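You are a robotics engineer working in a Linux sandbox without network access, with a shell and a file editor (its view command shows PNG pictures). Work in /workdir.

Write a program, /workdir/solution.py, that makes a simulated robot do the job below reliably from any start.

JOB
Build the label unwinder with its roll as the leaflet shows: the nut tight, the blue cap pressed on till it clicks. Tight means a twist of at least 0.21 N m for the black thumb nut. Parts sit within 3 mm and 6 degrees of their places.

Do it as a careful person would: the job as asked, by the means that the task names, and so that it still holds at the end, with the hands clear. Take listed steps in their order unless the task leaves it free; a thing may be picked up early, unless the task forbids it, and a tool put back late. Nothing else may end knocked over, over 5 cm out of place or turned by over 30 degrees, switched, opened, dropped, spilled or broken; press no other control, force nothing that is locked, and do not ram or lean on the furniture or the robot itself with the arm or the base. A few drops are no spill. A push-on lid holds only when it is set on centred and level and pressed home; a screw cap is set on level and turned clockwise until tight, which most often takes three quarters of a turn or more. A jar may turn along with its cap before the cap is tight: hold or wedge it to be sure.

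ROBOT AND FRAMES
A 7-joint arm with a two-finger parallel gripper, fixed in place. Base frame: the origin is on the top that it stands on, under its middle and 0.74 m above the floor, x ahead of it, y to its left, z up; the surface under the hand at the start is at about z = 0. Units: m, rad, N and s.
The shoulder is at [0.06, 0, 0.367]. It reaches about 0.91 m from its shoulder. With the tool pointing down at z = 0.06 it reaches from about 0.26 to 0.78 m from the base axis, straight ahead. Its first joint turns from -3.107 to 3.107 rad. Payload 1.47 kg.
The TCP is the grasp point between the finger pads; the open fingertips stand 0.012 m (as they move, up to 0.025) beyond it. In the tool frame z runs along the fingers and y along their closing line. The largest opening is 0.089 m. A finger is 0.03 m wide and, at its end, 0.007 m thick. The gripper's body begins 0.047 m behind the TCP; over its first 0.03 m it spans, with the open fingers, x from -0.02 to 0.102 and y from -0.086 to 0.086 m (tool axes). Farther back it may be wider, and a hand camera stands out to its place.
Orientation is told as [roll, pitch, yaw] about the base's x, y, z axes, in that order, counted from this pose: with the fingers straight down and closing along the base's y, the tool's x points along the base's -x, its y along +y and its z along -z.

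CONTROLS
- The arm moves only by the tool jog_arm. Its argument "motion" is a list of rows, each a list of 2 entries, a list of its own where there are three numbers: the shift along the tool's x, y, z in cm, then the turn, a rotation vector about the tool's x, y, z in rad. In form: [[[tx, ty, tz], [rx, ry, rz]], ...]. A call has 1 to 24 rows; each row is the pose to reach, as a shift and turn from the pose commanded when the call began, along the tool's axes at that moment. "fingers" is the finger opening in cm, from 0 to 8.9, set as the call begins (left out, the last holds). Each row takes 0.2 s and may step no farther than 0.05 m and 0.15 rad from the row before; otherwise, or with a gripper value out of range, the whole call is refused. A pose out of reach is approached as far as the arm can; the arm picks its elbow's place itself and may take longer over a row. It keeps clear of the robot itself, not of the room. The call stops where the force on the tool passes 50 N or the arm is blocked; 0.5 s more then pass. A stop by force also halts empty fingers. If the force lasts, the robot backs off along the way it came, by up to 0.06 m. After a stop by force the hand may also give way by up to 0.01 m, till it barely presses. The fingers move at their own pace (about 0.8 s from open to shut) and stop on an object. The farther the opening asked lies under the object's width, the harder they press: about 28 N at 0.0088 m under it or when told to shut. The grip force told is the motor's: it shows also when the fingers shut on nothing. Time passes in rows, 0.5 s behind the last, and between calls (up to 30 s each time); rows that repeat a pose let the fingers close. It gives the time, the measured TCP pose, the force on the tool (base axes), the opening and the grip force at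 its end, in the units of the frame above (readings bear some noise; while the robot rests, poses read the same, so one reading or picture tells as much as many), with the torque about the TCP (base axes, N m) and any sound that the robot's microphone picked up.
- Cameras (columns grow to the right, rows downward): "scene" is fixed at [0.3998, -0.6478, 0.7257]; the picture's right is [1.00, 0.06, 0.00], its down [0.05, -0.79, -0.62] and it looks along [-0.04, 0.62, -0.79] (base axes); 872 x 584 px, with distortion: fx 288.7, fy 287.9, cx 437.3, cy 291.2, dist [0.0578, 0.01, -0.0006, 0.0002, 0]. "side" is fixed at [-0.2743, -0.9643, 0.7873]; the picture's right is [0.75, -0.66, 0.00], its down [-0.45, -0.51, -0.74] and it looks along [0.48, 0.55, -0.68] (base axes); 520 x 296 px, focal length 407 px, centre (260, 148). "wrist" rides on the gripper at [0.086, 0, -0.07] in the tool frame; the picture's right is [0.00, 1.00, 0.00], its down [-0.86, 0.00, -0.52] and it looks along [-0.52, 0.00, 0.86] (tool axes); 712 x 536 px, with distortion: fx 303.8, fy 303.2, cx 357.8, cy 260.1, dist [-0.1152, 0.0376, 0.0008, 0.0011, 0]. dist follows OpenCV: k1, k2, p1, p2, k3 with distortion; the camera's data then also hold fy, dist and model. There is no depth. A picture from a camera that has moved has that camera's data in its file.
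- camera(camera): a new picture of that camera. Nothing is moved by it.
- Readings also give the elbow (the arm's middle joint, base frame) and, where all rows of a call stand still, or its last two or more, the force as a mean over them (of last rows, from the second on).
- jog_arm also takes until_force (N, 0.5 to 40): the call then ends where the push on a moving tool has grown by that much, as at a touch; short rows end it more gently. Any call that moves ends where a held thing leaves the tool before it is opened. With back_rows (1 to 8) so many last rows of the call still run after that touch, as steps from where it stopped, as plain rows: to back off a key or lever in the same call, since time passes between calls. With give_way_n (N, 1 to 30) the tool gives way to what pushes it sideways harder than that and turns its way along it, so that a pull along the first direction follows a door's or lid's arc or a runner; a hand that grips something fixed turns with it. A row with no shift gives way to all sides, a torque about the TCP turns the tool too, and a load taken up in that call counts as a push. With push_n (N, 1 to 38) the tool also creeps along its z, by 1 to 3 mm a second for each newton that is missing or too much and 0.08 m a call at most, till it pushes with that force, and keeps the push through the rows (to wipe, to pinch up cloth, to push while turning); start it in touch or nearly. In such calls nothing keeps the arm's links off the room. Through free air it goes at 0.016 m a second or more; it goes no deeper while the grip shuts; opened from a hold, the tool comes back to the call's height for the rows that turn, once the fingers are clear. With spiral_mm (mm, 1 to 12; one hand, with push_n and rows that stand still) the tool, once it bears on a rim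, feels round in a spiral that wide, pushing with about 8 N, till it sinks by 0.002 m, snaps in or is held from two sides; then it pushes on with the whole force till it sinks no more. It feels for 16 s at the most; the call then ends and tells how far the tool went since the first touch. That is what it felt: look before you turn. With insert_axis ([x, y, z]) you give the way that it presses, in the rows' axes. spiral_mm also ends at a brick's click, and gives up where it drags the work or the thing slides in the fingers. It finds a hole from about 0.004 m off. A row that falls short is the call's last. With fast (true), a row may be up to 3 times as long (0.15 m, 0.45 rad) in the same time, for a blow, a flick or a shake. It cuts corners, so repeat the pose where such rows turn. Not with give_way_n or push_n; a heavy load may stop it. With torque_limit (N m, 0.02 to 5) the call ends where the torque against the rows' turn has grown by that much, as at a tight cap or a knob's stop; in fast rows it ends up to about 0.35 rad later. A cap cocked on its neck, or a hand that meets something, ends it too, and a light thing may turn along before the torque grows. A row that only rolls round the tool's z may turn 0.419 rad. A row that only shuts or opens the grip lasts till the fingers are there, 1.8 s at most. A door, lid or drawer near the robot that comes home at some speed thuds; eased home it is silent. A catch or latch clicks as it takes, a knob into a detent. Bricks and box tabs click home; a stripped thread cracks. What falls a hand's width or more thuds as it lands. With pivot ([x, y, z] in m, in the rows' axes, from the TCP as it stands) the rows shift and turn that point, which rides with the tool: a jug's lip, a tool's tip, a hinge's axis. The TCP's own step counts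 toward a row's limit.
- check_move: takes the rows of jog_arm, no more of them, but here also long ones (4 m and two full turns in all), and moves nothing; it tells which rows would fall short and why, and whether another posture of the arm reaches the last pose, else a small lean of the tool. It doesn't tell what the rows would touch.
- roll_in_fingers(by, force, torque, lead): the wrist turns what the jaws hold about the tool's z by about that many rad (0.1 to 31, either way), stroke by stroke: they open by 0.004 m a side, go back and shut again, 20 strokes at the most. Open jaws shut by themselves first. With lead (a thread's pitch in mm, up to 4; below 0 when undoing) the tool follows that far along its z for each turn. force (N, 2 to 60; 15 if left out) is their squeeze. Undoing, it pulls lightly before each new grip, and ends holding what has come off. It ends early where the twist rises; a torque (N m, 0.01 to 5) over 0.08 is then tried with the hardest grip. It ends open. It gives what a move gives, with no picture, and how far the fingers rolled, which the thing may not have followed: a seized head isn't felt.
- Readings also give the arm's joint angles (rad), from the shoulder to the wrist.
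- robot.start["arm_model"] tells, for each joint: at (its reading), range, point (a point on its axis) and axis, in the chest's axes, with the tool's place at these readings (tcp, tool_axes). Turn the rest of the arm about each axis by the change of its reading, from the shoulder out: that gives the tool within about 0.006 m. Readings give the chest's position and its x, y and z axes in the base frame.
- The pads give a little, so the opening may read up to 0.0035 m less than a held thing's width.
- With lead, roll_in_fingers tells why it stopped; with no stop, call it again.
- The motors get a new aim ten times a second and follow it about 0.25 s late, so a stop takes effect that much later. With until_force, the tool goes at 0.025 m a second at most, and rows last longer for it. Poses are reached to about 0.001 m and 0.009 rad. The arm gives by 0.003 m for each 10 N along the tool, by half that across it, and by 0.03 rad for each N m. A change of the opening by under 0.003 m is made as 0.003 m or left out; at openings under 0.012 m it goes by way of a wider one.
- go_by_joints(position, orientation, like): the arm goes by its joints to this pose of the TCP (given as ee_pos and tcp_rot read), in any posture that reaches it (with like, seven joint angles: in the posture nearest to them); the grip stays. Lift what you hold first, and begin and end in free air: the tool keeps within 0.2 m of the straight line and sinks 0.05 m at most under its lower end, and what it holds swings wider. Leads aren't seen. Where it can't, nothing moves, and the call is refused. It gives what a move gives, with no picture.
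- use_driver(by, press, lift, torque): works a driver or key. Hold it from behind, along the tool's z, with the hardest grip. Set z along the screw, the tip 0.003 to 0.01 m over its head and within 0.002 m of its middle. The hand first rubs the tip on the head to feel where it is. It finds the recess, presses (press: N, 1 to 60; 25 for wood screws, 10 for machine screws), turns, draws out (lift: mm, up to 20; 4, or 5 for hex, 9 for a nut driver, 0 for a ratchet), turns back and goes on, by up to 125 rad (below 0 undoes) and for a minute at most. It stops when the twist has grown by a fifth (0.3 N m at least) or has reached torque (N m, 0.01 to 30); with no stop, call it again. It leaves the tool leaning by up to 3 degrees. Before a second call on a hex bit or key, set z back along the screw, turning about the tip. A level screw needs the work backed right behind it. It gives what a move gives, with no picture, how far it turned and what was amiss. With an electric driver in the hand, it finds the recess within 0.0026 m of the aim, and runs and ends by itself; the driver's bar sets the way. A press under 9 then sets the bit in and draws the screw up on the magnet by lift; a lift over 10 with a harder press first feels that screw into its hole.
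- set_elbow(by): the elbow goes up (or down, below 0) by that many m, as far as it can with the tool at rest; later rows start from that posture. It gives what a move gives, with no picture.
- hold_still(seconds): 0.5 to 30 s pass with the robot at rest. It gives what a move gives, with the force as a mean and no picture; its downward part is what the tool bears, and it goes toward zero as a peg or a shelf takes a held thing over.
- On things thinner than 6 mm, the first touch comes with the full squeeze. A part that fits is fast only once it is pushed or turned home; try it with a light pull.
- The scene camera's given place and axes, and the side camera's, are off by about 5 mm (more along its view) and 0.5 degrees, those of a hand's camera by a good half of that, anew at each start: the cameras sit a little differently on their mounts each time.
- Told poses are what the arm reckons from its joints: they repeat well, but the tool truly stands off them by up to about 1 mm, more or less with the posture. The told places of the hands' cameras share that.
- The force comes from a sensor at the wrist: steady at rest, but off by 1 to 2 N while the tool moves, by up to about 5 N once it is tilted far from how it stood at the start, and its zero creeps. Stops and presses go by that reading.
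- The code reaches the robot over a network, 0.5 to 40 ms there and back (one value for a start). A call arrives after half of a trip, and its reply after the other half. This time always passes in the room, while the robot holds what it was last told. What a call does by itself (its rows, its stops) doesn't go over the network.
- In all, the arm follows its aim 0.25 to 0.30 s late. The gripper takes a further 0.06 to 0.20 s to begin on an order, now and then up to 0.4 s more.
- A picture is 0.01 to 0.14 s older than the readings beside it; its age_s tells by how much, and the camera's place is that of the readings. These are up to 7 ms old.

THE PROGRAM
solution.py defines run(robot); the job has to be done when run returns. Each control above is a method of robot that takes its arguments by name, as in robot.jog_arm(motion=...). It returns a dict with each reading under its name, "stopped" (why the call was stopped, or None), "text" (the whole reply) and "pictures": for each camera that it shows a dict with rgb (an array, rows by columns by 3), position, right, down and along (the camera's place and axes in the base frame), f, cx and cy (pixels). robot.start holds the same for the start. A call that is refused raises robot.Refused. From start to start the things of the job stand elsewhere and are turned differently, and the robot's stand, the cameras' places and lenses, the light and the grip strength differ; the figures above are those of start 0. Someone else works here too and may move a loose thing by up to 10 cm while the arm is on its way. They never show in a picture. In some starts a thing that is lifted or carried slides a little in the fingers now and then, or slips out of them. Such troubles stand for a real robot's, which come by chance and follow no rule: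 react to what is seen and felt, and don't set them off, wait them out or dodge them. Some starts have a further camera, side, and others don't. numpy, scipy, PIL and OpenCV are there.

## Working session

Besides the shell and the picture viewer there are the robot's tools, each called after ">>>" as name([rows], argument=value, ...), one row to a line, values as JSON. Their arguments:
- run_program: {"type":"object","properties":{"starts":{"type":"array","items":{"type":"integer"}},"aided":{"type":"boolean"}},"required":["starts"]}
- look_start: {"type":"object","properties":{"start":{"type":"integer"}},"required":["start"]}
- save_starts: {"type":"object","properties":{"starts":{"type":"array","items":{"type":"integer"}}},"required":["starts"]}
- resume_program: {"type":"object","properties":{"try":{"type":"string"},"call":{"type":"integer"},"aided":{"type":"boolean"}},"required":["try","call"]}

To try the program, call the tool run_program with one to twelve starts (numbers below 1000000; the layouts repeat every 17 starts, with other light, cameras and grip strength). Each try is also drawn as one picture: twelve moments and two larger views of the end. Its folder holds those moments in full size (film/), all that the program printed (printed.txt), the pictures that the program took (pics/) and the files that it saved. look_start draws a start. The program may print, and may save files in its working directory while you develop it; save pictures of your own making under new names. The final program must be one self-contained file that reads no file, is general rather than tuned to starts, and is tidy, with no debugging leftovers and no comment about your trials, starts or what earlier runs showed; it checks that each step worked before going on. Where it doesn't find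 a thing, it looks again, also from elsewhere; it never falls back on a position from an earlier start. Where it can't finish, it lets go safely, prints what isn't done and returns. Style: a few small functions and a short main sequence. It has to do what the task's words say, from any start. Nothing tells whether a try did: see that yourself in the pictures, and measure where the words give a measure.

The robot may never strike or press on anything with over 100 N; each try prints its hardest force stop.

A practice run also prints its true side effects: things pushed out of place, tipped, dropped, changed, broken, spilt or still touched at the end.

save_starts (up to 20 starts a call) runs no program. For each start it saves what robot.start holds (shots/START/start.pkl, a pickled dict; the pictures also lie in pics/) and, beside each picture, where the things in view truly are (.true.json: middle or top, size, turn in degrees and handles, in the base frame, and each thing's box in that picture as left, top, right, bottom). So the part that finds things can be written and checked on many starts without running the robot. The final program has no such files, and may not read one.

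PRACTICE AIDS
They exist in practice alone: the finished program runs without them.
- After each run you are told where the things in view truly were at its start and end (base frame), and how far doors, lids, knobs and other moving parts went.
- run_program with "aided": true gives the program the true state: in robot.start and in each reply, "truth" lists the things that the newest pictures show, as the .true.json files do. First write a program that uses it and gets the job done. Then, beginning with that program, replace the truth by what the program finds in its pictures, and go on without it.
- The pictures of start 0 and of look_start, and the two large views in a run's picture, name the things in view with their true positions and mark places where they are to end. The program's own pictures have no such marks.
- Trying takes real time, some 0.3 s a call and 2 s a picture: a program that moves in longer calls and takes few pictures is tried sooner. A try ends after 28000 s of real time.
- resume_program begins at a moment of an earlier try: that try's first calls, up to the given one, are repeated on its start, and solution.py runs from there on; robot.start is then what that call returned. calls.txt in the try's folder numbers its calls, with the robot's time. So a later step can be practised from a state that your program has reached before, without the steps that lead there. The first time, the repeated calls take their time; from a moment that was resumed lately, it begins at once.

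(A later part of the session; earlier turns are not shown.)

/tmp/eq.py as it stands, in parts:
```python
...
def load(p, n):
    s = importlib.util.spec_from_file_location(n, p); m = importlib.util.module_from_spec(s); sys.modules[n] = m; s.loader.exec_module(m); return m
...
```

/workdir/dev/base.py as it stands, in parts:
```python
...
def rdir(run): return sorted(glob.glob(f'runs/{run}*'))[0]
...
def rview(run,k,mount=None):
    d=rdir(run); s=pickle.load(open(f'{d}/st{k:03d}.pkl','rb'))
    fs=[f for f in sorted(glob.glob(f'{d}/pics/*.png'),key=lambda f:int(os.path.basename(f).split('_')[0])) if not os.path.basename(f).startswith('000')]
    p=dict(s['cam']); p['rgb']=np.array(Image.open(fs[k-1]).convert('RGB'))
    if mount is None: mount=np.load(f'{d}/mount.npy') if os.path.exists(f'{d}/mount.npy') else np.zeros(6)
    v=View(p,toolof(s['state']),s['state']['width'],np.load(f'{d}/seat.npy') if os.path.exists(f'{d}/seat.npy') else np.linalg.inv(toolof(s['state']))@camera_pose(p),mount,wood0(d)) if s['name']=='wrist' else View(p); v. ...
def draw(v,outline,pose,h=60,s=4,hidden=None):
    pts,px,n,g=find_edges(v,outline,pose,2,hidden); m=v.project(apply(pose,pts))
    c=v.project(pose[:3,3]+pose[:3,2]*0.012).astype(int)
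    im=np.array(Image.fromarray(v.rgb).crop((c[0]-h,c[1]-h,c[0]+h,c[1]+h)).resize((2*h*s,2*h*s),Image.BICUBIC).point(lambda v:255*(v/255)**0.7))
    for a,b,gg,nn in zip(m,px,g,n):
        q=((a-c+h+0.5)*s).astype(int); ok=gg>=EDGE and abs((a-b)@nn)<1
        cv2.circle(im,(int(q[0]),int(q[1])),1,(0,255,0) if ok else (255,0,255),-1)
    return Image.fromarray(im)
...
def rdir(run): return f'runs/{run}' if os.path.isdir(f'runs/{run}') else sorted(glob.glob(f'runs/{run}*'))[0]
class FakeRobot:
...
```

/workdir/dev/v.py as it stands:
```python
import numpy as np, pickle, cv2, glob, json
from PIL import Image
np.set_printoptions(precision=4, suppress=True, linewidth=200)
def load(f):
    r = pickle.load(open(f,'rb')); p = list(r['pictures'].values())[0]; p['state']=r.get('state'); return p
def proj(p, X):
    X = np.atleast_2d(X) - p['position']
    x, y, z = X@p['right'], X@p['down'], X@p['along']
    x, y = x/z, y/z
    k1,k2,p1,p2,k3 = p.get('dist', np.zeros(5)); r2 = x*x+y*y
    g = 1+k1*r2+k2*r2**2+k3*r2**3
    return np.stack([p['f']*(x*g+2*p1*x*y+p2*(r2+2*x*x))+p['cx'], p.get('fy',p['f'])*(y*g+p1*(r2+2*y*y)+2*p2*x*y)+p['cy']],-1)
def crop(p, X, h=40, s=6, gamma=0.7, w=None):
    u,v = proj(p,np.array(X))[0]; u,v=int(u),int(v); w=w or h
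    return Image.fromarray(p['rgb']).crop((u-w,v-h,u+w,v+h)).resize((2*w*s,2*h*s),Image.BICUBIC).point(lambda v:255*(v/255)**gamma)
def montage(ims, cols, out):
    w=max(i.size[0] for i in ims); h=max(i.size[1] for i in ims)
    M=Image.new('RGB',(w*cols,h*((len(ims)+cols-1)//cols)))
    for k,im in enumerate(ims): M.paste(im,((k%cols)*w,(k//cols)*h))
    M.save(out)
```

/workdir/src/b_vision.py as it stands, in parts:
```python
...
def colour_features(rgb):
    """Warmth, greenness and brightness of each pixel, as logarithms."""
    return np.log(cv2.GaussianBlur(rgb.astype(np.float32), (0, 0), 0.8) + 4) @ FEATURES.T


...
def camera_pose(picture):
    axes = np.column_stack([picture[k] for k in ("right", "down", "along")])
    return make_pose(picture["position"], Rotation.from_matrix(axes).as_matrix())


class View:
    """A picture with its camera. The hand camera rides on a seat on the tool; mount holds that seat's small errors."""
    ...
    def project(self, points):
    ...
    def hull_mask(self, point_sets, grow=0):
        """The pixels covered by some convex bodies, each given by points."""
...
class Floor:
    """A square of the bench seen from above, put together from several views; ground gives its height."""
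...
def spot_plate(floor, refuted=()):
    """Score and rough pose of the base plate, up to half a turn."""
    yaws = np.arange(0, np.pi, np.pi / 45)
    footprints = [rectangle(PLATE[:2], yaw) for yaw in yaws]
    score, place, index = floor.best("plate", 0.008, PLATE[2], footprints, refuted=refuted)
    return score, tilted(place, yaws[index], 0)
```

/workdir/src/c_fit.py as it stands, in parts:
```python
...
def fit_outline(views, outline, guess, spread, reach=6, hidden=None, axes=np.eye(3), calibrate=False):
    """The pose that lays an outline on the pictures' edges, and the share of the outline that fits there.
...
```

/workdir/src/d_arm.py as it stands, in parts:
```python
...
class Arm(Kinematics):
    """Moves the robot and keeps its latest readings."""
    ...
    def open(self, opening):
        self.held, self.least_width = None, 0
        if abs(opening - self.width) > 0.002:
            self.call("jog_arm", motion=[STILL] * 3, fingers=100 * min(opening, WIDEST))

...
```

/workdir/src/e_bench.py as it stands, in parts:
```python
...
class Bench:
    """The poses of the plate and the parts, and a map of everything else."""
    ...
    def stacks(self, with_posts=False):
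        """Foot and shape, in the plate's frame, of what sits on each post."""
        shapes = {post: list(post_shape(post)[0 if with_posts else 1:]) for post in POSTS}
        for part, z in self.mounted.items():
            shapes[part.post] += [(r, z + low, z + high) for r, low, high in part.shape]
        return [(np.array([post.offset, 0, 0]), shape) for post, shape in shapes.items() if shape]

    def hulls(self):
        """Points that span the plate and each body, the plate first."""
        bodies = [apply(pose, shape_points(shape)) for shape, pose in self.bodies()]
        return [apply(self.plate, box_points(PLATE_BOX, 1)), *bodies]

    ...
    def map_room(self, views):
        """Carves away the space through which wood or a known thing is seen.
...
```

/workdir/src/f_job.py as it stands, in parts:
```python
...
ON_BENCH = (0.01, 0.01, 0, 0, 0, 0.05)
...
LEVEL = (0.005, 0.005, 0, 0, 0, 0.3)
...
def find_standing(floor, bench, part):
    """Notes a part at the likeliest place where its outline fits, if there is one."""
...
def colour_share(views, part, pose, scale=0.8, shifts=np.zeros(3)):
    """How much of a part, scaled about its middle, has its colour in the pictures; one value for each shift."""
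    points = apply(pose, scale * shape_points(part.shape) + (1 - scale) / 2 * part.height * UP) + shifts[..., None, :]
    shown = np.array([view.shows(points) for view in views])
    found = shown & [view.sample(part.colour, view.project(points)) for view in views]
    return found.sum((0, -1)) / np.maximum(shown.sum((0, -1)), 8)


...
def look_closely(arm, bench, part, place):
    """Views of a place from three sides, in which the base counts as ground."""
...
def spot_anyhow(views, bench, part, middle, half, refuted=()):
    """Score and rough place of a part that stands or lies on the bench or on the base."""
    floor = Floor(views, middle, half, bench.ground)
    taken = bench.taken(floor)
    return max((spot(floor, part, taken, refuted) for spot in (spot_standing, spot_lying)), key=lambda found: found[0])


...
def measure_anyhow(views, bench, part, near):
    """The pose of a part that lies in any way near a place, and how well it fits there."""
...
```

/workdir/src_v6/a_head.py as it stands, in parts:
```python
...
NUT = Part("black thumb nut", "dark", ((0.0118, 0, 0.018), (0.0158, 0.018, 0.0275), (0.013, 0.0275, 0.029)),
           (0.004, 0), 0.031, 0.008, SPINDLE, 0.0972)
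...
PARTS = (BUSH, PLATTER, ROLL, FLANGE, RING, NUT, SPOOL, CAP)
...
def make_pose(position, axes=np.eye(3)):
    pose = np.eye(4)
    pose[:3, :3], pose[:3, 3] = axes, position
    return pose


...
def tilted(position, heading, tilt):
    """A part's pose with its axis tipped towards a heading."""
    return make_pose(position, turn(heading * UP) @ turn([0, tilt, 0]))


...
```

```bash
cd /workdir; ls runs/033_start1019/pics | grep png | sed -n 1,60p | tr '\n' ' '; cat dev/base.py
```

```text
000_scene.png 000_side.png 000_wrist.png 003_wrist.png 006_wrist.png 008_wrist.png 011_wrist.png 013_wrist.png 015_wrist.png 018_wrist.png 023_wrist.png 027_wrist.png 037_wrist.png 048_wrist.png 052_wrist.png 056_wrist.png 059_wrist.png 063_wrist.png 074_wrist.png 083_wrist.png 088_wrist.png 092_wrist.png 102_wrist.png 111_wrist.png 116_wrist.png 119_wrist.png 130_wrist.png 139_wrist.png 142_wrist.png 146_wrist.png 156_wrist.png 163_wrist.png 165_wrist.png 168_wrist.png 178_wrist.png 181_wrist.png 183_wrist.png 185_wrist.png 188_wrist.png 190_wrist.png 192_wrist.png 194_wrist.png 197_wrist.png 200_wrist.png 202_wrist.png 204_wrist.png 206_wrist.png 208_wrist.png 210_wrist.png 213_wrist.png 215_wrist.png 217_wrist.png 219_wrist.png 221_wrist.png 223_wrist.png 226_wrist.png 229_wrist.png 232_wrist.png 234_wrist.png 236_wrist.png import sys,os,time,re; sys.path.insert(0,'dev')
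from v import *
exec(''.join(open(f).read() for f in sorted(glob.glob('src/[a-z]_*.py'))))
NAME={p.name.split()[-1]:p for p in PARTS}
def toolof(st): return make_pose(st['ee_pos'],Rotation.from_euler('xyz',st['tcp_rot']).as_matrix()@TOOL_DOWN)
def mkview(f,mount):
    p=load(f); st=p['state']; v=View(p,mount,toolof(st) if st else None,st['width'] if st else None); v.rgb=p['rgb']; return v
def rdir(run): return sorted(glob.glob(f'runs/{run}*'))[0]
@lru_cache
def wood0(d): return wood_in(colour_features(np.array(Image.open(d+'/pics/000_wrist.png').convert('RGB'))))
def rview(run,k,mount=None):
    d=rdir(run); s=pickle.load(open(f'{d}/st{k:03d}.pkl','rb'))
    fs=[f for f in sorted(glob.glob(f'{d}/pics/*.png'),key=lambda f:int(os.path.basename(f).split('_')[0])) if not os.path.basename(f).startswith('000')]
    p=dict(s['cam']); p['rgb']=np.array(Image.open(fs[k-1]).convert('RGB'))
    if mount is None: mount=np.load(f'{d}/mount.npy') if os.path.exists(f'{d}/mount.npy') else np.zeros(6)
    v=View(p,toolof(s['state']),s['state']['width'],np.load(f'{d}/seat.npy') if os.path.exists(f'{d}/seat.npy') else np.linalg.inv(toolof(s['state']))@camera_pose(p),mount,wood0(d)) if s['name']=='wrist' else View(p); v.rgb=p['rgb']; v.truth=s.get('truth'); return v
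def draw(v,outline,pose,h=60,s=4,hidden=None):
    pts,px,n,g=find_edges(v,outline,pose,2,hidden); m=v.project(apply(pose,pts))
    c=v.project(pose[:3,3]+pose[:3,2]*0.012).astype(int)
    im=np.array(Image.fromarray(v.rgb).crop((c[0]-h,c[1]-h,c[0]+h,c[1]+h)).resize((2*h*s,2*h*s),Image.BICUBIC).point(lambda v:255*(v/255)**0.7))
    for a,b,gg,nn in zip(m,px,g,n):
        q=((a-c+h+0.5)*s).astype(int); ok=gg>=EDGE and abs((a-b)@nn)<1
        cv2.circle(im,(int(q[0]),int(q[1])),1,(0,255,0) if ok else (255,0,255),-1)
    return Image.fromarray(im)
def maskim(v):
    im=np.zeros(v.image.shape,np.uint8)
    for k,col in (('wood',(120,90,50)),('light',(230,230,230)),('dark',(70,70,90)),('green',(0,200,0)),('red',(255,0,0)),('orange',(255,140,0)),('blue',(0,0,255))): im[v.masks[k]]=col
    im[~v.masks['seen']]=(0.5*v.image[~v.masks['seen']]+[60,0,60]).astype(np.uint8); return Image.fromarray(im)
def resurvey(run,n=7):
    mount=np.zeros(6); vs=[rview(run,k,mount) for k in range(1,n+1)]; b=Bench()
    _,pl=spot_plate(Floor(vs[2:],vs[-1].tool[:2,3],0.26)); pl,fit=fit_outline(vs,plate_outline,pl,PLATE_ON_BENCH,10,calibrate=True)
    b.plate=max((pl,pl@make_pose([0,0,0],turn(np.pi*UP))),key=lambda pose:sum(post_contrast(v,pose) for v in vs))
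    spot_parts(b,Floor(vs,b.plate[:2,3],0.62),PARTS); return vs,b
def mapim(b,s=4):
    solid=b.free<0; H=(solid*np.arange(1,solid.shape[2]+1)).max(2)/solid.shape[2]
    im=cv2.applyColorMap((H*255).astype(np.uint8),cv2.COLORMAP_TURBO)[...,::-1].copy(); im[H==0]=255
    im=cv2.resize(im,None,fx=s,fy=s,interpolation=cv2.INTER_NEAREST)
    px=lambda p:tuple(int(x) for x in (((p[:2]-b.corner[:2])/VOXEL+.5)*s)[::-1])
    for p,P in b.loose.items(): cv2.circle(im,px(P[:3,3]),int(p.radius/VOXEL*s),(0,0,0),1)
    cv2.polylines(im,[np.array([px(apply(b.plate,[x*.1,y*.06,0])) for x,y in ((1,1),(1,-1),(-1,-1),(-1,1))])],True,(0,0,0))
    cv2.circle(im,px(np.array([.06,0])),8,(255,0,255),2)
    return Image.fromarray(im)
def rdir(run): return f'runs/{run}' if os.path.isdir(f'runs/{run}') else sorted(glob.glob(f'runs/{run}*'))[0]
class FakeRobot:
    def __init__(s,n): s.start=pickle.load(open(f'shots/{n}/start.pkl','rb'))
def rbench(run,k,survey_pics=range(1,8)):
    L=pickle.load(open(f'{rdir(run)}/look{k:03d}.pkl','rb')); N={p.name:p for p in PARTS}
    vs=[rview(run,i) for i in survey_pics]; b=Bench(); b.plate=L['plate']
    floor=Floor(vs,b.plate[:2,3],0.62)
    for part in sorted(PARTS,key=lambda p:-p.radius):
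        sc,pl=spot_standing(floor,part,b.taken(floor)); b.loose[part]=make_pose(pl)
    b.map_room(vs); b.loose={N[n]:v for n,v in L['loose'].items()}; b.mounted={N[n]:v for n,v in L['mounted'].items()}
    return b,L,[rview(run,i) for i in L['pics']]
```

```bash
cd /workdir; python3 - <<'EOF'
import cv2, numpy as np, json, glob, os
d='runs/033_start1019/pics/'
fs=[f for f in sorted(glob.glob(d+'*_wrist.png')) if not os.path.basename(f).startswith('000')]
tiles=[]
for k in range(32,41):
    f=fs[k-1]; im=cv2.imread(f); c=json.load(open(f[:-3]+'json'))
    R=np.array([c['right'],c['down'],c['along']]); p=R@(np.array([0.235,-0.493,0.029])-c['position'])
    u,v=int(c['f']*p[0]/p[2]+c['cx']),int(c['f']*p[1]/p[2]+c['cy'])
    big=cv2.copyMakeBorder(im,300,300,300,300,cv2.BORDER_CONSTANT)
    u,v=np.clip(u,-150,800),np.clip(v,-150,650)
    t=cv2.resize(big[v+300-100:v+300+100,u+300-100:u+300+100],(400,400),interpolation=cv2.INTER_CUBIC)
    cv2.putText(t,os.path.basename(f),(5,20),0,0.7,(0,255,255),2); tiles.append(t)
cv2.imwrite('/tmp/n1019.png',np.vstack([np.hstack(tiles[i:i+3]) for i in (0,3,6)]))
EOF
```

```text
(no output)
```

View /tmp/n1019.png

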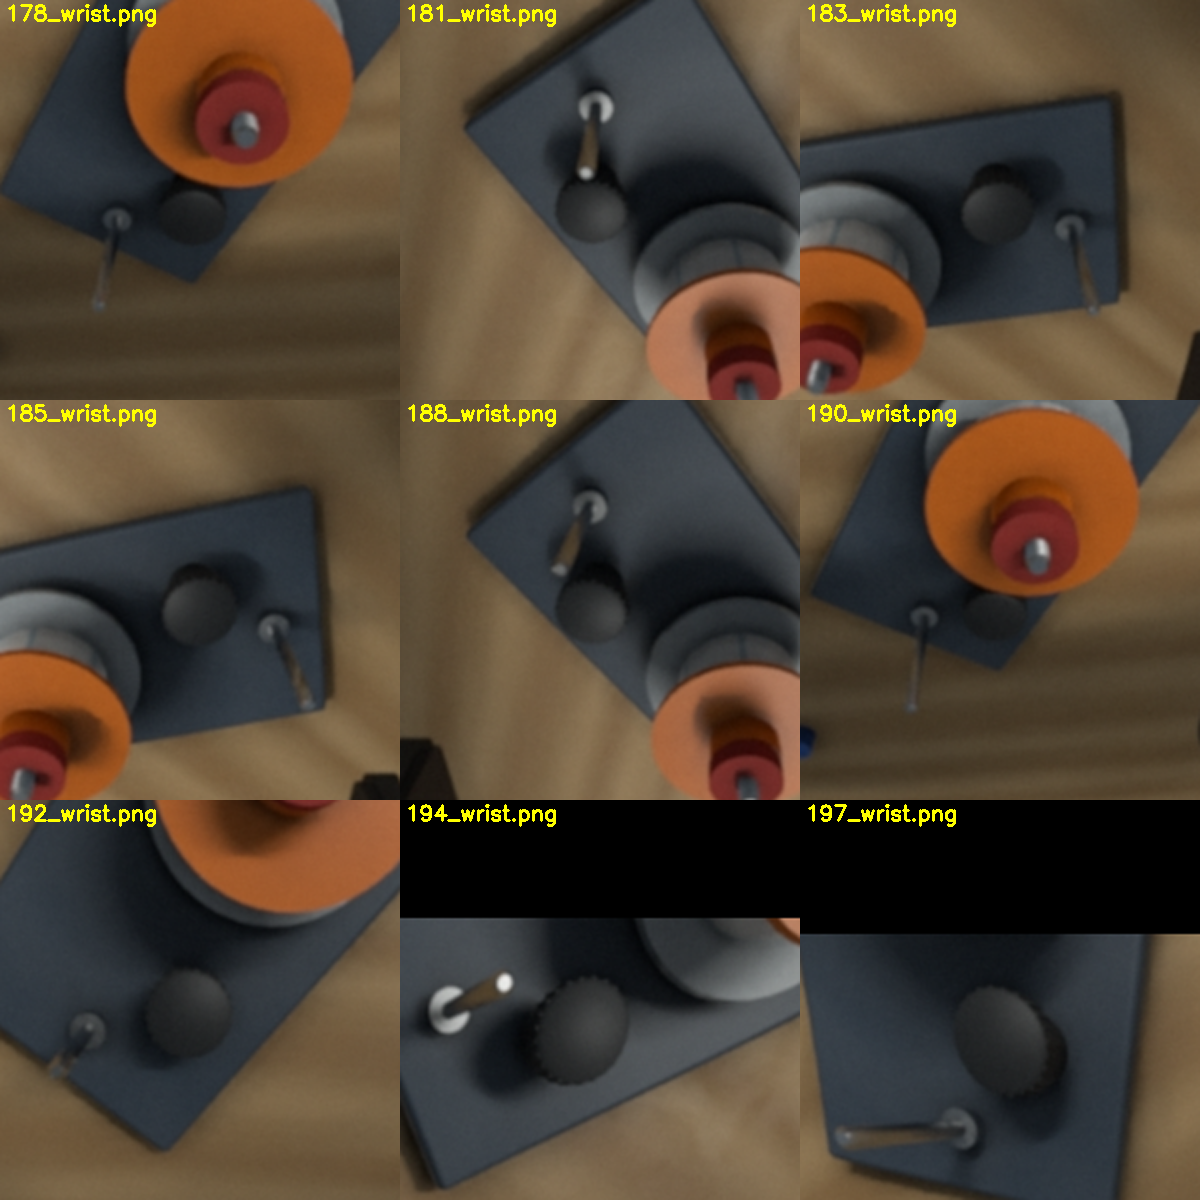

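>>> save_starts(starts=[1019])

```text
shots/1019: start.pkl, pics/000_scene.true.json, pics/000_wrist.true.json, pics/000_side.true.json
```

```bash
cd /workdir; cat dev/v.py; cat dev/drop.py; ls -d runs/*/ | wc -l; ls runs/*/look*.pkl | wc -l; python3 - <<'EOF'
import glob,pickle,collections
c=collections.defaultdict(list)
for f in sorted(glob.glob('/workdir/runs/*/look*.pkl')):
    L=pickle.load(open(f,'rb'))
    if 'nut' in L['part']:
        t=L.get('truth',{}).get('black thumb nut')
        c[f.split('/')[-2]].append((L['pics'][0], None if t is None else ([round(x,3) for x in t['centre']], t.get('tilt'))))
for k,v in c.items(): print(k,len(v),v[:1],v[-1:])
EOF
```

```text
import numpy as np, pickle, cv2, glob, json
from PIL import Image
np.set_printoptions(precision=4, suppress=True, linewidth=200)
def load(f):
    r = pickle.load(open(f,'rb')); p = list(r['pictures'].values())[0]; p['state']=r.get('state'); return p
def proj(p, X):
    X = np.atleast_2d(X) - p['position']
    x, y, z = X@p['right'], X@p['down'], X@p['along']
    x, y = x/z, y/z
    k1,k2,p1,p2,k3 = p.get('dist', np.zeros(5)); r2 = x*x+y*y
    g = 1+k1*r2+k2*r2**2+k3*r2**3
    return np.stack([p['f']*(x*g+2*p1*x*y+p2*(r2+2*x*x))+p['cx'], p.get('fy',p['f'])*(y*g+p1*(r2+2*y*y)+2*p2*x*y)+p['cy']],-1)
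def crop(p, X, h=40, s=6, gamma=0.7, w=None):
    u,v = proj(p,np.array(X))[0]; u,v=int(u),int(v); w=w or h
    return Image.fromarray(p['rgb']).crop((u-w,v-h,u+w,v+h)).resize((2*w*s,2*h*s),Image.BICUBIC).point(lambda v:255*(v/255)**gamma)
def montage(ims, cols, out):
    w=max(i.size[0] for i in ims); h=max(i.size[1] for i in ims)
    M=Image.new('RGB',(w*cols,h*((len(ims)+cols-1)//cols)))
    for k,im in enumerate(ims): M.paste(im,((k%cols)*w,(k//cols)*h))
    M.save(out)

# ---- deliberate drops
_aim = aim_at_post; _dropped = set(); _rng = [None]
def aim_at_post(arm, bench, part):
    if _rng[0] is None: _rng[0] = np.random.default_rng(int(abs(bench.plate[0, 3]) * 1e6) + SEED)
    rng = _rng[0]
    if part in _dropped or part not in DROP: return _aim(arm, bench, part)
    _dropped.add(part)
    for _ in range(200):
        share = rng.choice([0.3, 0.5, 0.6, 0.7, 0.8, 0.9])
        xy = (1 - share) * arm.pose[:2, 3] + share * bench.on_post(part.post)[:2, 3]
        lean = 0 if part in (PLATTER, FLANGE) else rng.uniform(-1.1, -0.5)
        goal = arm.twisted(arm.within_reach(np.r_[xy, 0.19]), rng.choice([-1, 1]) * rng.uniform(0, 1.8), lean)
        if arm.solve(goal) is not None and arm.solve(shifted(goal, -0.12 * UP)) is not None and arm.polar(goal[:3, 3] - 0.2 * goal[:3, 2])[0] > 0.25: break
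    arm.travel(goal)
    best = goal
    for z in np.arange(0.19, LOW - 0.001, -0.02):
        g = shifted(goal, (z - 0.19) * UP); pts = np.vstack([apply(g, hand_points(0.089)), apply(g, hand_points(arm.width)), apply(g @ arm.held, shape_points(part.shape))])
        if min(bench.distance(pts).min(), bench.room_distance(pts).min(), pts[:, 2].min()) < 0.01 or arm.solve(g) is None: break
        best = g
    arm.glide(best)
    arm.open(0.089); arm.call('hold_still', seconds=1)
    print(f'DROP {part.name} lean {lean:.2f} at {arm.state["ee_pos"]}')
    raise Trouble('dropped')
150
790
016_start5 2 [(68, ([0.38, -0.279, 0.014], 79))] [(74, ([0.358, -0.178, 0.015], 0))]
017_start10 1 [(30, None)] [(30, None)]
017_start17 7 [(38, None)] [(64, None)]
017_start3 1 [(58, None)] [(58, None)]
018_start12 9 [(109, None)] [(148, None)]
018_start19 4 [(58, None)] [(73, None)]
018_start5 5 [(58, None)] [(79, None)]
018_start7 9 [(49, None)] [(88, None)]
019_start16 6 [(40, ([0.277, -0.52, 0.029], 180))] [(61, ([0.311, -0.382, 0.014], 77))]
019_start2 5 [(46, ([0.527, -0.108, 0.015], 90))] [(64, ([0.432, 0.227, 0.015], 0))]
019_start6 5 [(51, ([0.167, -0.55, 0.015], 180))] [(69, ([0.147, -0.567, 0.015], 0))]
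019_start9 2 [(46, ([0.379, -0.51, 0.015], 180))] [(49, ([0.379, -0.51, 0.015], 180))]
020_start4 7 [(61, ([0.229, -0.322, 0.028], 77))] [(82, ([0.182, -0.459, 0.015], 0))]
020_start8 6 [(54, ([0.302, -0.392, 0.015], 180))] [(75, ([0.285, -0.422, 0.015], 0))]
020_start9 8 [(67, ([0.454, -0.334, 0.015], 180))] [(97, ([0.126, -0.47, 0.015], 0))]
023_start12 11 [(61, ([0.222, 0.246, 0.028], 77))] [(105, ([0.093, 0.466, 0.015], 0))]
023_start2 5 [(61, ([0.421, -0.062, 0.014], 77))] [(79, ([0.45, 0.326, 0.015], 0))]
023_start6 5 [(40, ([0.22, -0.533, 0.014], 77))] [(58, ([0.178, -0.544, 0.015], 0))]
024_start59 1 [(42, None)] [(42, None)]
030_start202 4 [(40, None)] [(52, None)]
```

```bash
cd /workdir; cat > dev/replay.py <<'EOF'
exec(open('dev/base.py').read())
np.set_printoptions(precision=3,suppress=True,linewidth=200)
def replay(run,start):
    """Views from a run without state pickles, with the surveyed bench."""
    d=rdir(run); arm=Arm(FakeRobot(start))
    fs=[f for f in sorted(glob.glob(d+'/pics/*_wrist.png'),key=lambda f:int(os.path.basename(f).split('_')[0])) if not os.path.basename(f).startswith('000')]
    def view(k,opening=0.0885):
        p={a:(np.array(b) if isinstance(b,list) else b) for a,b in json.load(open(fs[k-1][:-3]+'json')).items()}; p['rgb']=np.array(Image.open(fs[k-1]).convert('RGB'))
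        v=View(p,camera_pose(p)@np.linalg.inv(arm.seat),opening,arm.seat,arm.mount,arm.wood); v.rgb=p['rgb']; return v
    vs=[view(k) for k in range(1,8)]; b=Bench()
    _,pl=spot_plate(Floor(vs[:4],vs[-1].tool[:2,3],0.3)); pl,_=fit_outline(vs[:4],plate_outline,pl,ON_BENCH,10,calibrate=True); pl,_=fit_outline(vs,plate_outline,pl,ON_BENCH,6,calibrate=True)
    posts=partial(base_outline,b.stacks(with_posts=True))
    b.plate=max((pl,pl@tilted([0,0,0],np.pi,0)),key=lambda pose:fit_outline(vs,posts,pose,(0.0005,0.0005,0,0,0,0),2)[1])
    floor=Floor(vs,pl[:2,3],0.62)
    for part in sorted(PARTS,key=lambda p:-p.radius): find_standing(floor,b,part)
    b.map_room(vs)
    return arm,b,view
class StubArm: pass
def closely(vs,b,part):
    global look_towards
    keep=look_towards; look_towards=lambda *a:vs
    b2=b; io=b.in_the_open; b.in_the_open=lambda p:np.zeros(2)
    try: return look_closely(None,b,part,np.zeros(3))
    finally: look_towards=keep; b.in_the_open=io
EOF
cat > /tmp/r1.py <<'EOF'
exec(open('dev/replay.py').read())
arm,b,view=replay('033_start1019',1019)
for p in PARTS[:5]: b.loose.pop(p); b.mounted[p]=p.seat
b.loose.pop(NUT)
true=np.array([0.235,-0.493,0.014]); ims=[]
for k in (32,35,38):
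    vs=closely([view(k+i) for i in range(3)],b,NUT)
    ref=[]
    for _ in range(3):
        s,pl=spot_anyhow(vs,b,NUT,vs[0].tool[:3,3],0.3,ref); P,Q=measure_anyhow(vs,b,NUT,pl); ref.append(pl)
        print(k,'spot',round(s,2),pl,'->',P[:3,3],P[2,2].round(2),round(Q,2))
    P,Q=fit_outline(vs,partial(part_outline,NUT),make_pose(true),LEVEL,6); print(' at truth',P[:3,3],round(Q,2),'colour',colour_share(vs,NUT,P), [round(fit_outline([v],partial(part_outline,NUT),P,(0.0005,0.0005,0,0,0,0),2)[1],2) for v in vs])
    for v in vs:
        ims.append(draw(v,partial(part_outline,NUT),P,50,3))
        w=v.rgb; v.rgb=np.dstack([255*v.masks['dark'],255*v.masks['ground'],0*w[...,0]]).astype(np.uint8); ims.append(draw(v,partial(part_outline,NUT),P,50,3)); v.rgb=w
montage(ims,6,'/tmp/r1.png')
EOF
python3 /tmp/r1.py
```

```text
32 spot 0.63 [ 0.252 -0.498  0.014] -> [ 0.265 -0.496  0.03 ] 0.0 0.35
32 spot 0.61 [ 0.21  -0.507  0.014] -> [ 0.222 -0.512  0.03 ] 0.0 0.3
32 spot 0.58 [ 0.186 -0.519  0.014] -> [ 0.222 -0.512  0.03 ] 0.0 0.3
 at truth [ 0.236 -0.494  0.014] 0.66 colour 0.6840277777777778 [0.68, 0.72, 0.68]
35 spot 0.65 [ 0.25  -0.5    0.014] -> [ 0.251 -0.498  0.014] 1.0 0.34
35 spot 0.56 [ 0.184 -0.521  0.014] -> [ 0.198 -0.523  0.03 ] 0.0 0.24
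35 spot 0.55 [ 0.211 -0.509  0.014] -> [ 0.232 -0.5    0.03 ] 0.0 0.32
 at truth [ 0.236 -0.493  0.014] 0.67 colour 0.6493055555555556 [0.84, 0.66, 0.65]
38 spot 0.75 [ 0.246 -0.503  0.014] -> [ 0.249 -0.505  0.014] 1.0 0.3
38 spot 0.62 [ 0.207 -0.5    0.014] -> [ 0.238 -0.516  0.03 ] 0.0 0.3
38 spot 0.61 [ 0.183 -0.515  0.014] -> [ 0.189 -0.526  0.026] 0.01 0
 at truth [ 0.236 -0.495  0.014] 0.63 colour 0.625 [0.7, 0.72, 0.74]
```

View /tmp/r1.png

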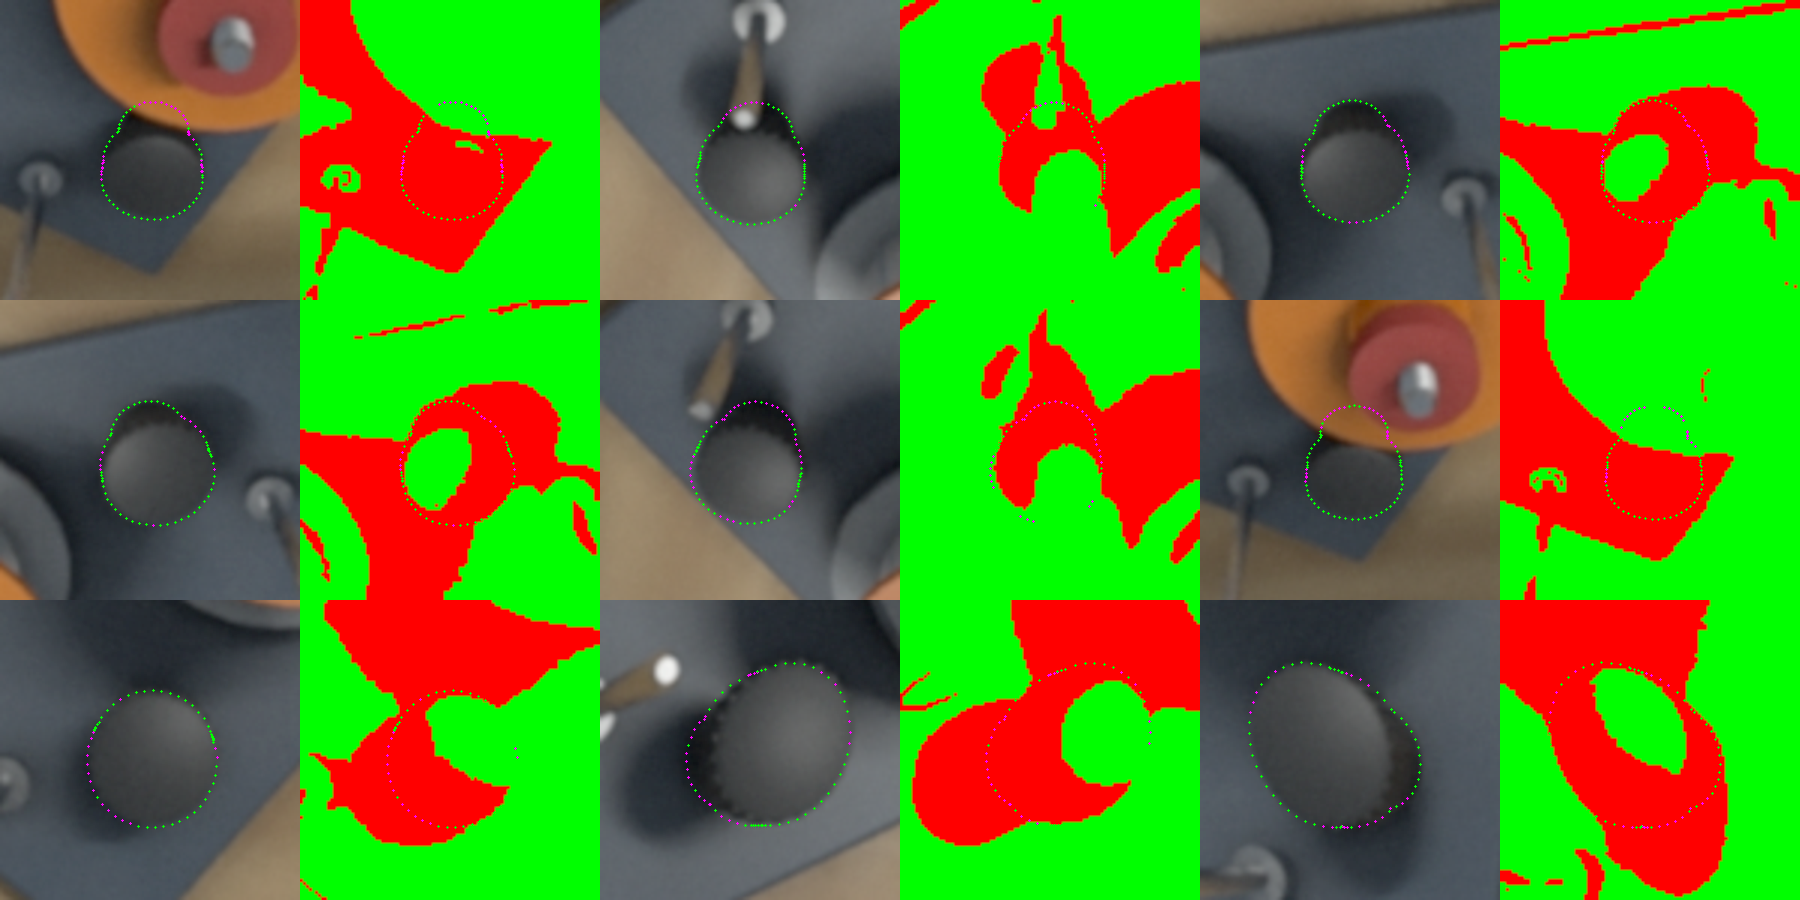

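```bash
cd /workdir; cat > /tmp/r2.py <<'EOF'
exec(open('dev/replay.py').read())
arm,b,view=replay('033_start1019',1019)
for p in PARTS[:5]: b.loose.pop(p); b.mounted[p]=p.seat
b.loose.pop(NUT)
cases=[([view(k+i) for i in range(3)],b,np.array([0.235,-0.493,0.029])) for k in (32,38)]
N={p.name:p for p in PARTS}
for run,k,t in (('019_start16',42,[0.277,-0.52,0.029]),('020_start4',63,[0.229,-0.322,0.028]),('023_start12',63,[0.222,0.246,0.028])):
    L=pickle.load(open(f'runs/{run}/look{k:03d}.pkl','rb')); bb=Bench(); bb.plate=L['plate']; bb.loose={N[n]:v for n,v in L['loose'].items()}; bb.mounted={N[n]:v for n,v in L['mounted'].items()}
    cases.append(([rview(run,i) for i in L['pics']],bb,np.array(t)))
ims=[]
for vs,bb,t in cases:
    for v in vs:
        f=colour_features(v.rgb); H=bb.hulls(); plate=v.hull_mask(H[:1])&~v.hull_mask(H[1:],grow=3)&v.masks['seen']
        c=v.project(t).astype(int); h=75
        cr=lambda a:Image.fromarray(a).crop((c[0]-h,c[1]-h,c[0]+h,c[1]+h)).resize((300,300))
        ims.append(cr((255*(v.rgb/255)**0.7).astype(np.uint8)))
        if not plate.any(): ims.append(cr(v.rgb*0)); continue
        im=cv2.GaussianBlur(v.rgb.astype(np.float32),(0,0),1.2); d=im[...,0]-im[...,2]
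        rel=f-np.median(f[plate],0)
        print(np.median(f[plate],0)-v.wood, 'nut', (f-v.wood)[np.clip(c[1],0,535),np.clip(c[0],0,711)], np.percentile(rel[plate][:,0],[5,25,75,95]))
        ims.append(cr(cv2.applyColorMap(np.clip(128+rel[...,0]*400,0,255).astype(np.uint8),cv2.COLORMAP_TURBO)[...,::-1].copy()))
montage(ims,6,'/tmp/r2.png')
EOF
python3 /tmp/r2.py
```

```text
[-0.764 -0.135 -0.57 ] nut [-0.587 -0.128 -0.861] [-0.072 -0.043  0.041  0.265]
[-0.637 -0.132 -0.321] nut [-0.534 -0.121 -0.519] [-0.196 -0.052  0.025  0.17 ]
[-0.729 -0.131 -0.532] nut [-0.545 -0.128 -0.569] [-0.105 -0.056  0.061  0.474]
[-0.76  -0.137 -0.443] nut [-0.564 -0.142 -0.559] [-0.091 -0.034  0.062  0.429]
[-0.644 -0.134 -0.246] nut [-0.541 -0.123 -0.477] [-0.201 -0.05   0.05   0.199]
[-0.784 -0.136 -0.432] nut [-0.566 -0.133 -0.466] [-0.077 -0.028  0.055  0.576]
[-0.751 -0.119 -0.524] nut [-0.599 -0.164 -1.046] [-0.095 -0.041  0.066  0.505]
[-0.693 -0.124 -0.402] nut [-0.571 -0.082 -1.05 ] [-0.179 -0.033  0.043  0.162]
[-0.786 -0.124 -0.595] nut [-0.705 -0.152 -2.276] [-0.095 -0.042  0.04   0.385]
[-0.801 -0.118 -0.733] nut [-0.657 -0.088 -1.203] [-0.118 -0.072  0.066  0.291]
[-0.768 -0.119 -0.844] nut [-0.661 -0.109 -1.238] [-0.127 -0.063  0.11   0.348]
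[-0.81  -0.114 -0.89 ] nut [-0.552 -0.183 -1.201] [-0.077 -0.038  0.131  0.647]
[-0.762 -0.126 -0.586] nut [-0.539 -0.127 -0.651] [-0.086 -0.038  0.04   0.415]
[-0.729 -0.127 -0.539] nut [-0.568 -0.145 -0.903] [-0.117 -0.048  0.1    0.267]
[-0.627 -0.125 -0.415] nut [-0.542 -0.114 -1.584] [-0.16  -0.039  0.048  0.304]
```

View /tmp/r2.png

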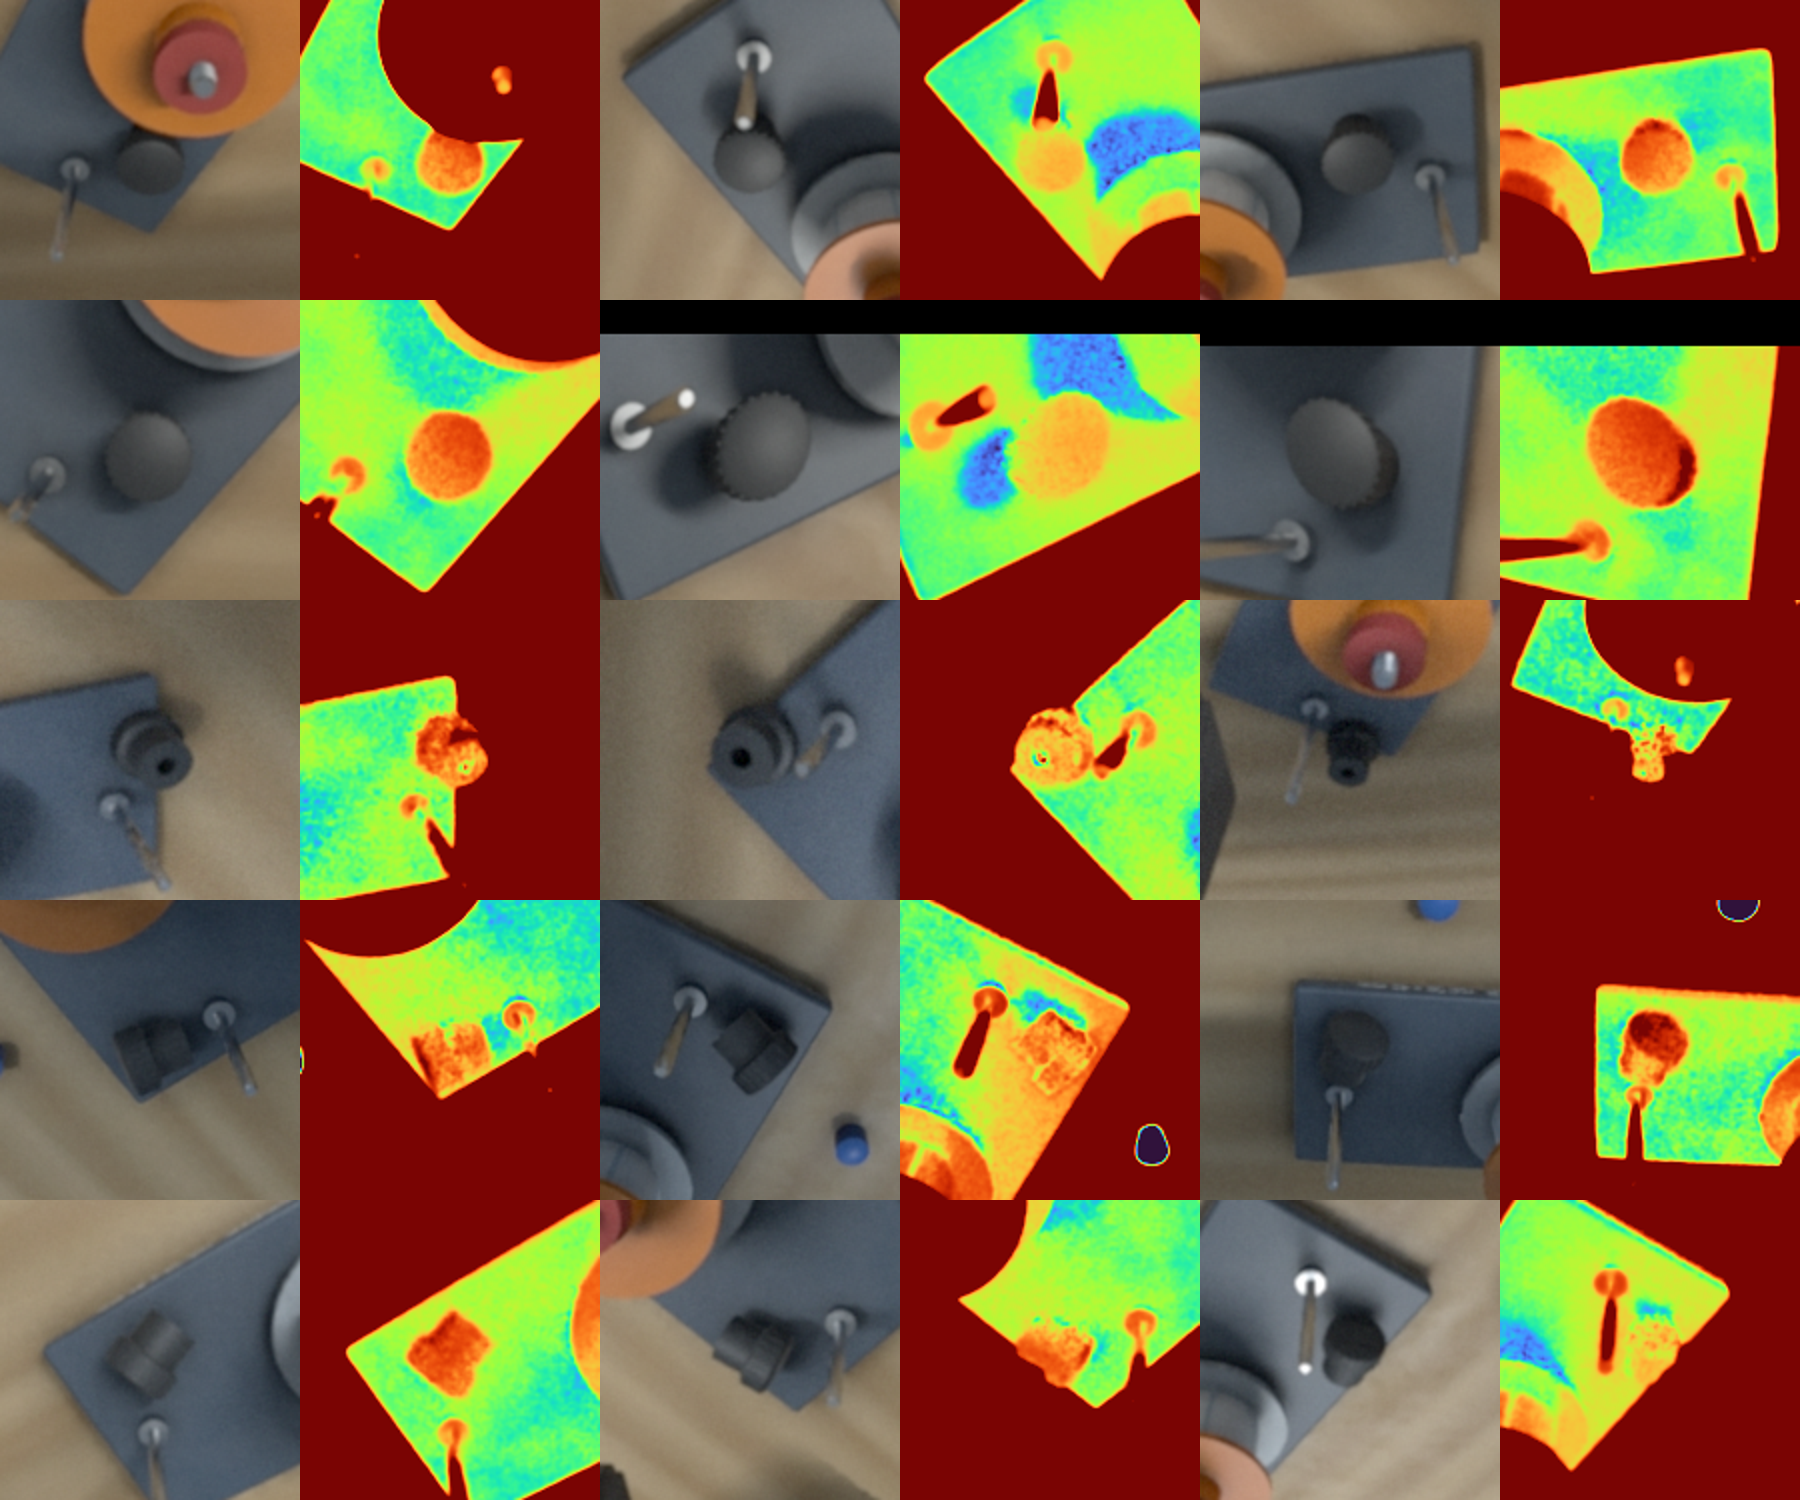

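```bash
cd /workdir; sed -n 215,275p runs/033_start1019/calls.txt | awk '{printf "%s:%s ", $1, substr($4,1,3)}'; echo; grep camera runs/033_start1019/calls.txt | awk '{printf "%d=#%s ", NR, $1}' | cut -c300-900; cat > /tmp/r3.py <<'EOF'
exec(open('dev/replay.py').read())
arm,b,view=replay('033_start1019',1019)
for p in PARTS[:5]: b.loose.pop(p); b.mounted[p]=p.seat
b.loose.pop(NUT); print()
for k in range(41,95):
    print(k,view(k).tool[:3,3].round(2),end=' | ')
EOF
python3 /tmp/r3.py
```

```text
215:cam 216:go_ 217:cam 218:go_ 219:cam 220:go_ 221:cam 222:go_ 223:cam 224:go_ 225:cam 226:go_ 227:cam 228:go_ 229:go_ 230:cam 231:go_ 232:cam 233:go_ 234:cam 235:go_ 236:cam 237:go_ 238:cam 239:go_ 240:cam 241:go_ 242:go_ 243:go_ 244:jog 245:cam 246:jog 247:jog 248:go_ 249:go_ 250:cam 251:go_ 252:cam 253:go_ 254:cam 255:go_ 256:cam 257:go_ 258:cam 259:go_ 260:cam 261:jog 262:cam 263:go_ 264:cam 265:go_ 266:cam 267:go_ 268:cam 269:go_ 270:cam 271:go_ 272:cam 273:go_ 274:cam 275:go_ 
 43=#171 44=#173 45=#175 46=#177 47=#179 48=#181 49=#183 50=#185 51=#187 52=#189 53=#191 54=#194 55=#197 56=#199 57=#201 58=#203 59=#205 60=#207 61=#209 62=#211 63=#213 64=#215 65=#217 66=#219 67=#221 68=#223 69=#225 70=#227 71=#230 72=#232 73=#234 74=#236 75=#238 76=#240 77=#245 78=#250 79=#252 80=#254 81=#256 82=#258 83=#260 84=#262 85=#264 86=#266 87=#268 88=#270 89=#272 90=#274 91=#276 92=#278 93=#280 94=#282 95=#284 96=#286 97=#288 98=#290 99=#293 100=#295 101=#297 102=#299 103=#301 104=#303 105=#305 106=#307 107=#309 108=#311 109=#313 110=#315 111=#317 112=#319 113=#321 114=#324 115=#326 

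41 [ 0.17 -0.34  0.2 ] | 42 [ 0.26 -0.39  0.2 ] | 43 [ 0.27 -0.29  0.2 ] | 44 [ 0.08 -0.33  0.2 ] | 45 [ 0.16 -0.4   0.2 ] | 46 [ 0.19 -0.3   0.2 ] | 47 [ 0.28 -0.3   0.2 ] | 48 [ 0.27 -0.4   0.2 ] | 49 [ 0.18 -0.35  0.2 ] | 50 [ 0.17 -0.46  0.2 ] | 51 [ 0.25 -0.52  0.2 ] | 52 [ 0.27 -0.42  0.2 ] | 53 [ 0.29 -0.62  0.2 ] | 54 [ 0.24 -0.63  0.2 ] | 55 [ 0.2  -0.65  0.2 ] | 56 [ 0.15 -0.55  0.2 ] | 57 [ 0.22 -0.62  0.2 ] | 58 [ 0.26 -0.52  0.2 ] | 59 [ 0.12 -0.37  0.2 ] | 60 [ 0.06 -0.46  0.2 ] | 61 [ 0.01 -0.37  0.2 ] | 62 [ 0.2  -0.31  0.2 ] | 63 [ 0.17 -0.4   0.2 ] | 64 [ 0.09 -0.33  0.2 ] | 65 [ 0.15 -0.44  0.2 ] | 66 [ 0.23 -0.5   0.2 ] | 67 [ 0.26 -0.4   0.2 ] | 68 [ 0.13 -0.27  0.2 ] | 69 [ 0.07 -0.35  0.2 ] | 70 [ 0.01 -0.28  0.2 ] | 71 [ 0.12 -0.55  0.2 ] | 72 [ 0.06 -0.64  0.2 ] | 73 [ 0.01 -0.55  0.2 ] | 74 [ 0.11 -0.6   0.2 ] | 75 [ 0.06 -0.66  0.2 ] | 76 [ 0.  -0.6  0.2] | 77 [ 0.37 -0.14  0.2 ] | 78 [ 0.2  -0.35  0.2 ] | 79 [ 0.29 -0.4   0.2 ] | 80 [ 0.3 -0.3  0.2] | 81 [ 0.09 -0.32  0.2 ] | 82 [ 0.16 -0.39  0.2 ] | 83 [ 0.19 -0.3   0.2 ] | 84 [ 0.21 -0.31  0.2 ] | 85 [ 0.18 -0.41  0.2 ] | 86 [ 0.11 -0.34  0.2 ] | 87 [ 0.18 -0.34  0.2 ] | 88 [ 0.26 -0.4   0.2 ] | 89 [ 0.27 -0.29  0.2 ] | 90 [ 0.16 -0.46  0.2 ] | 91 [ 0.24 -0.53  0.2 ] | 92 [ 0.27 -0.43  0.2 ] | 93 [ 0.3  -0.44  0.2 ] | 94 [ 0.28 -0.54  0.2 ] | 
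```

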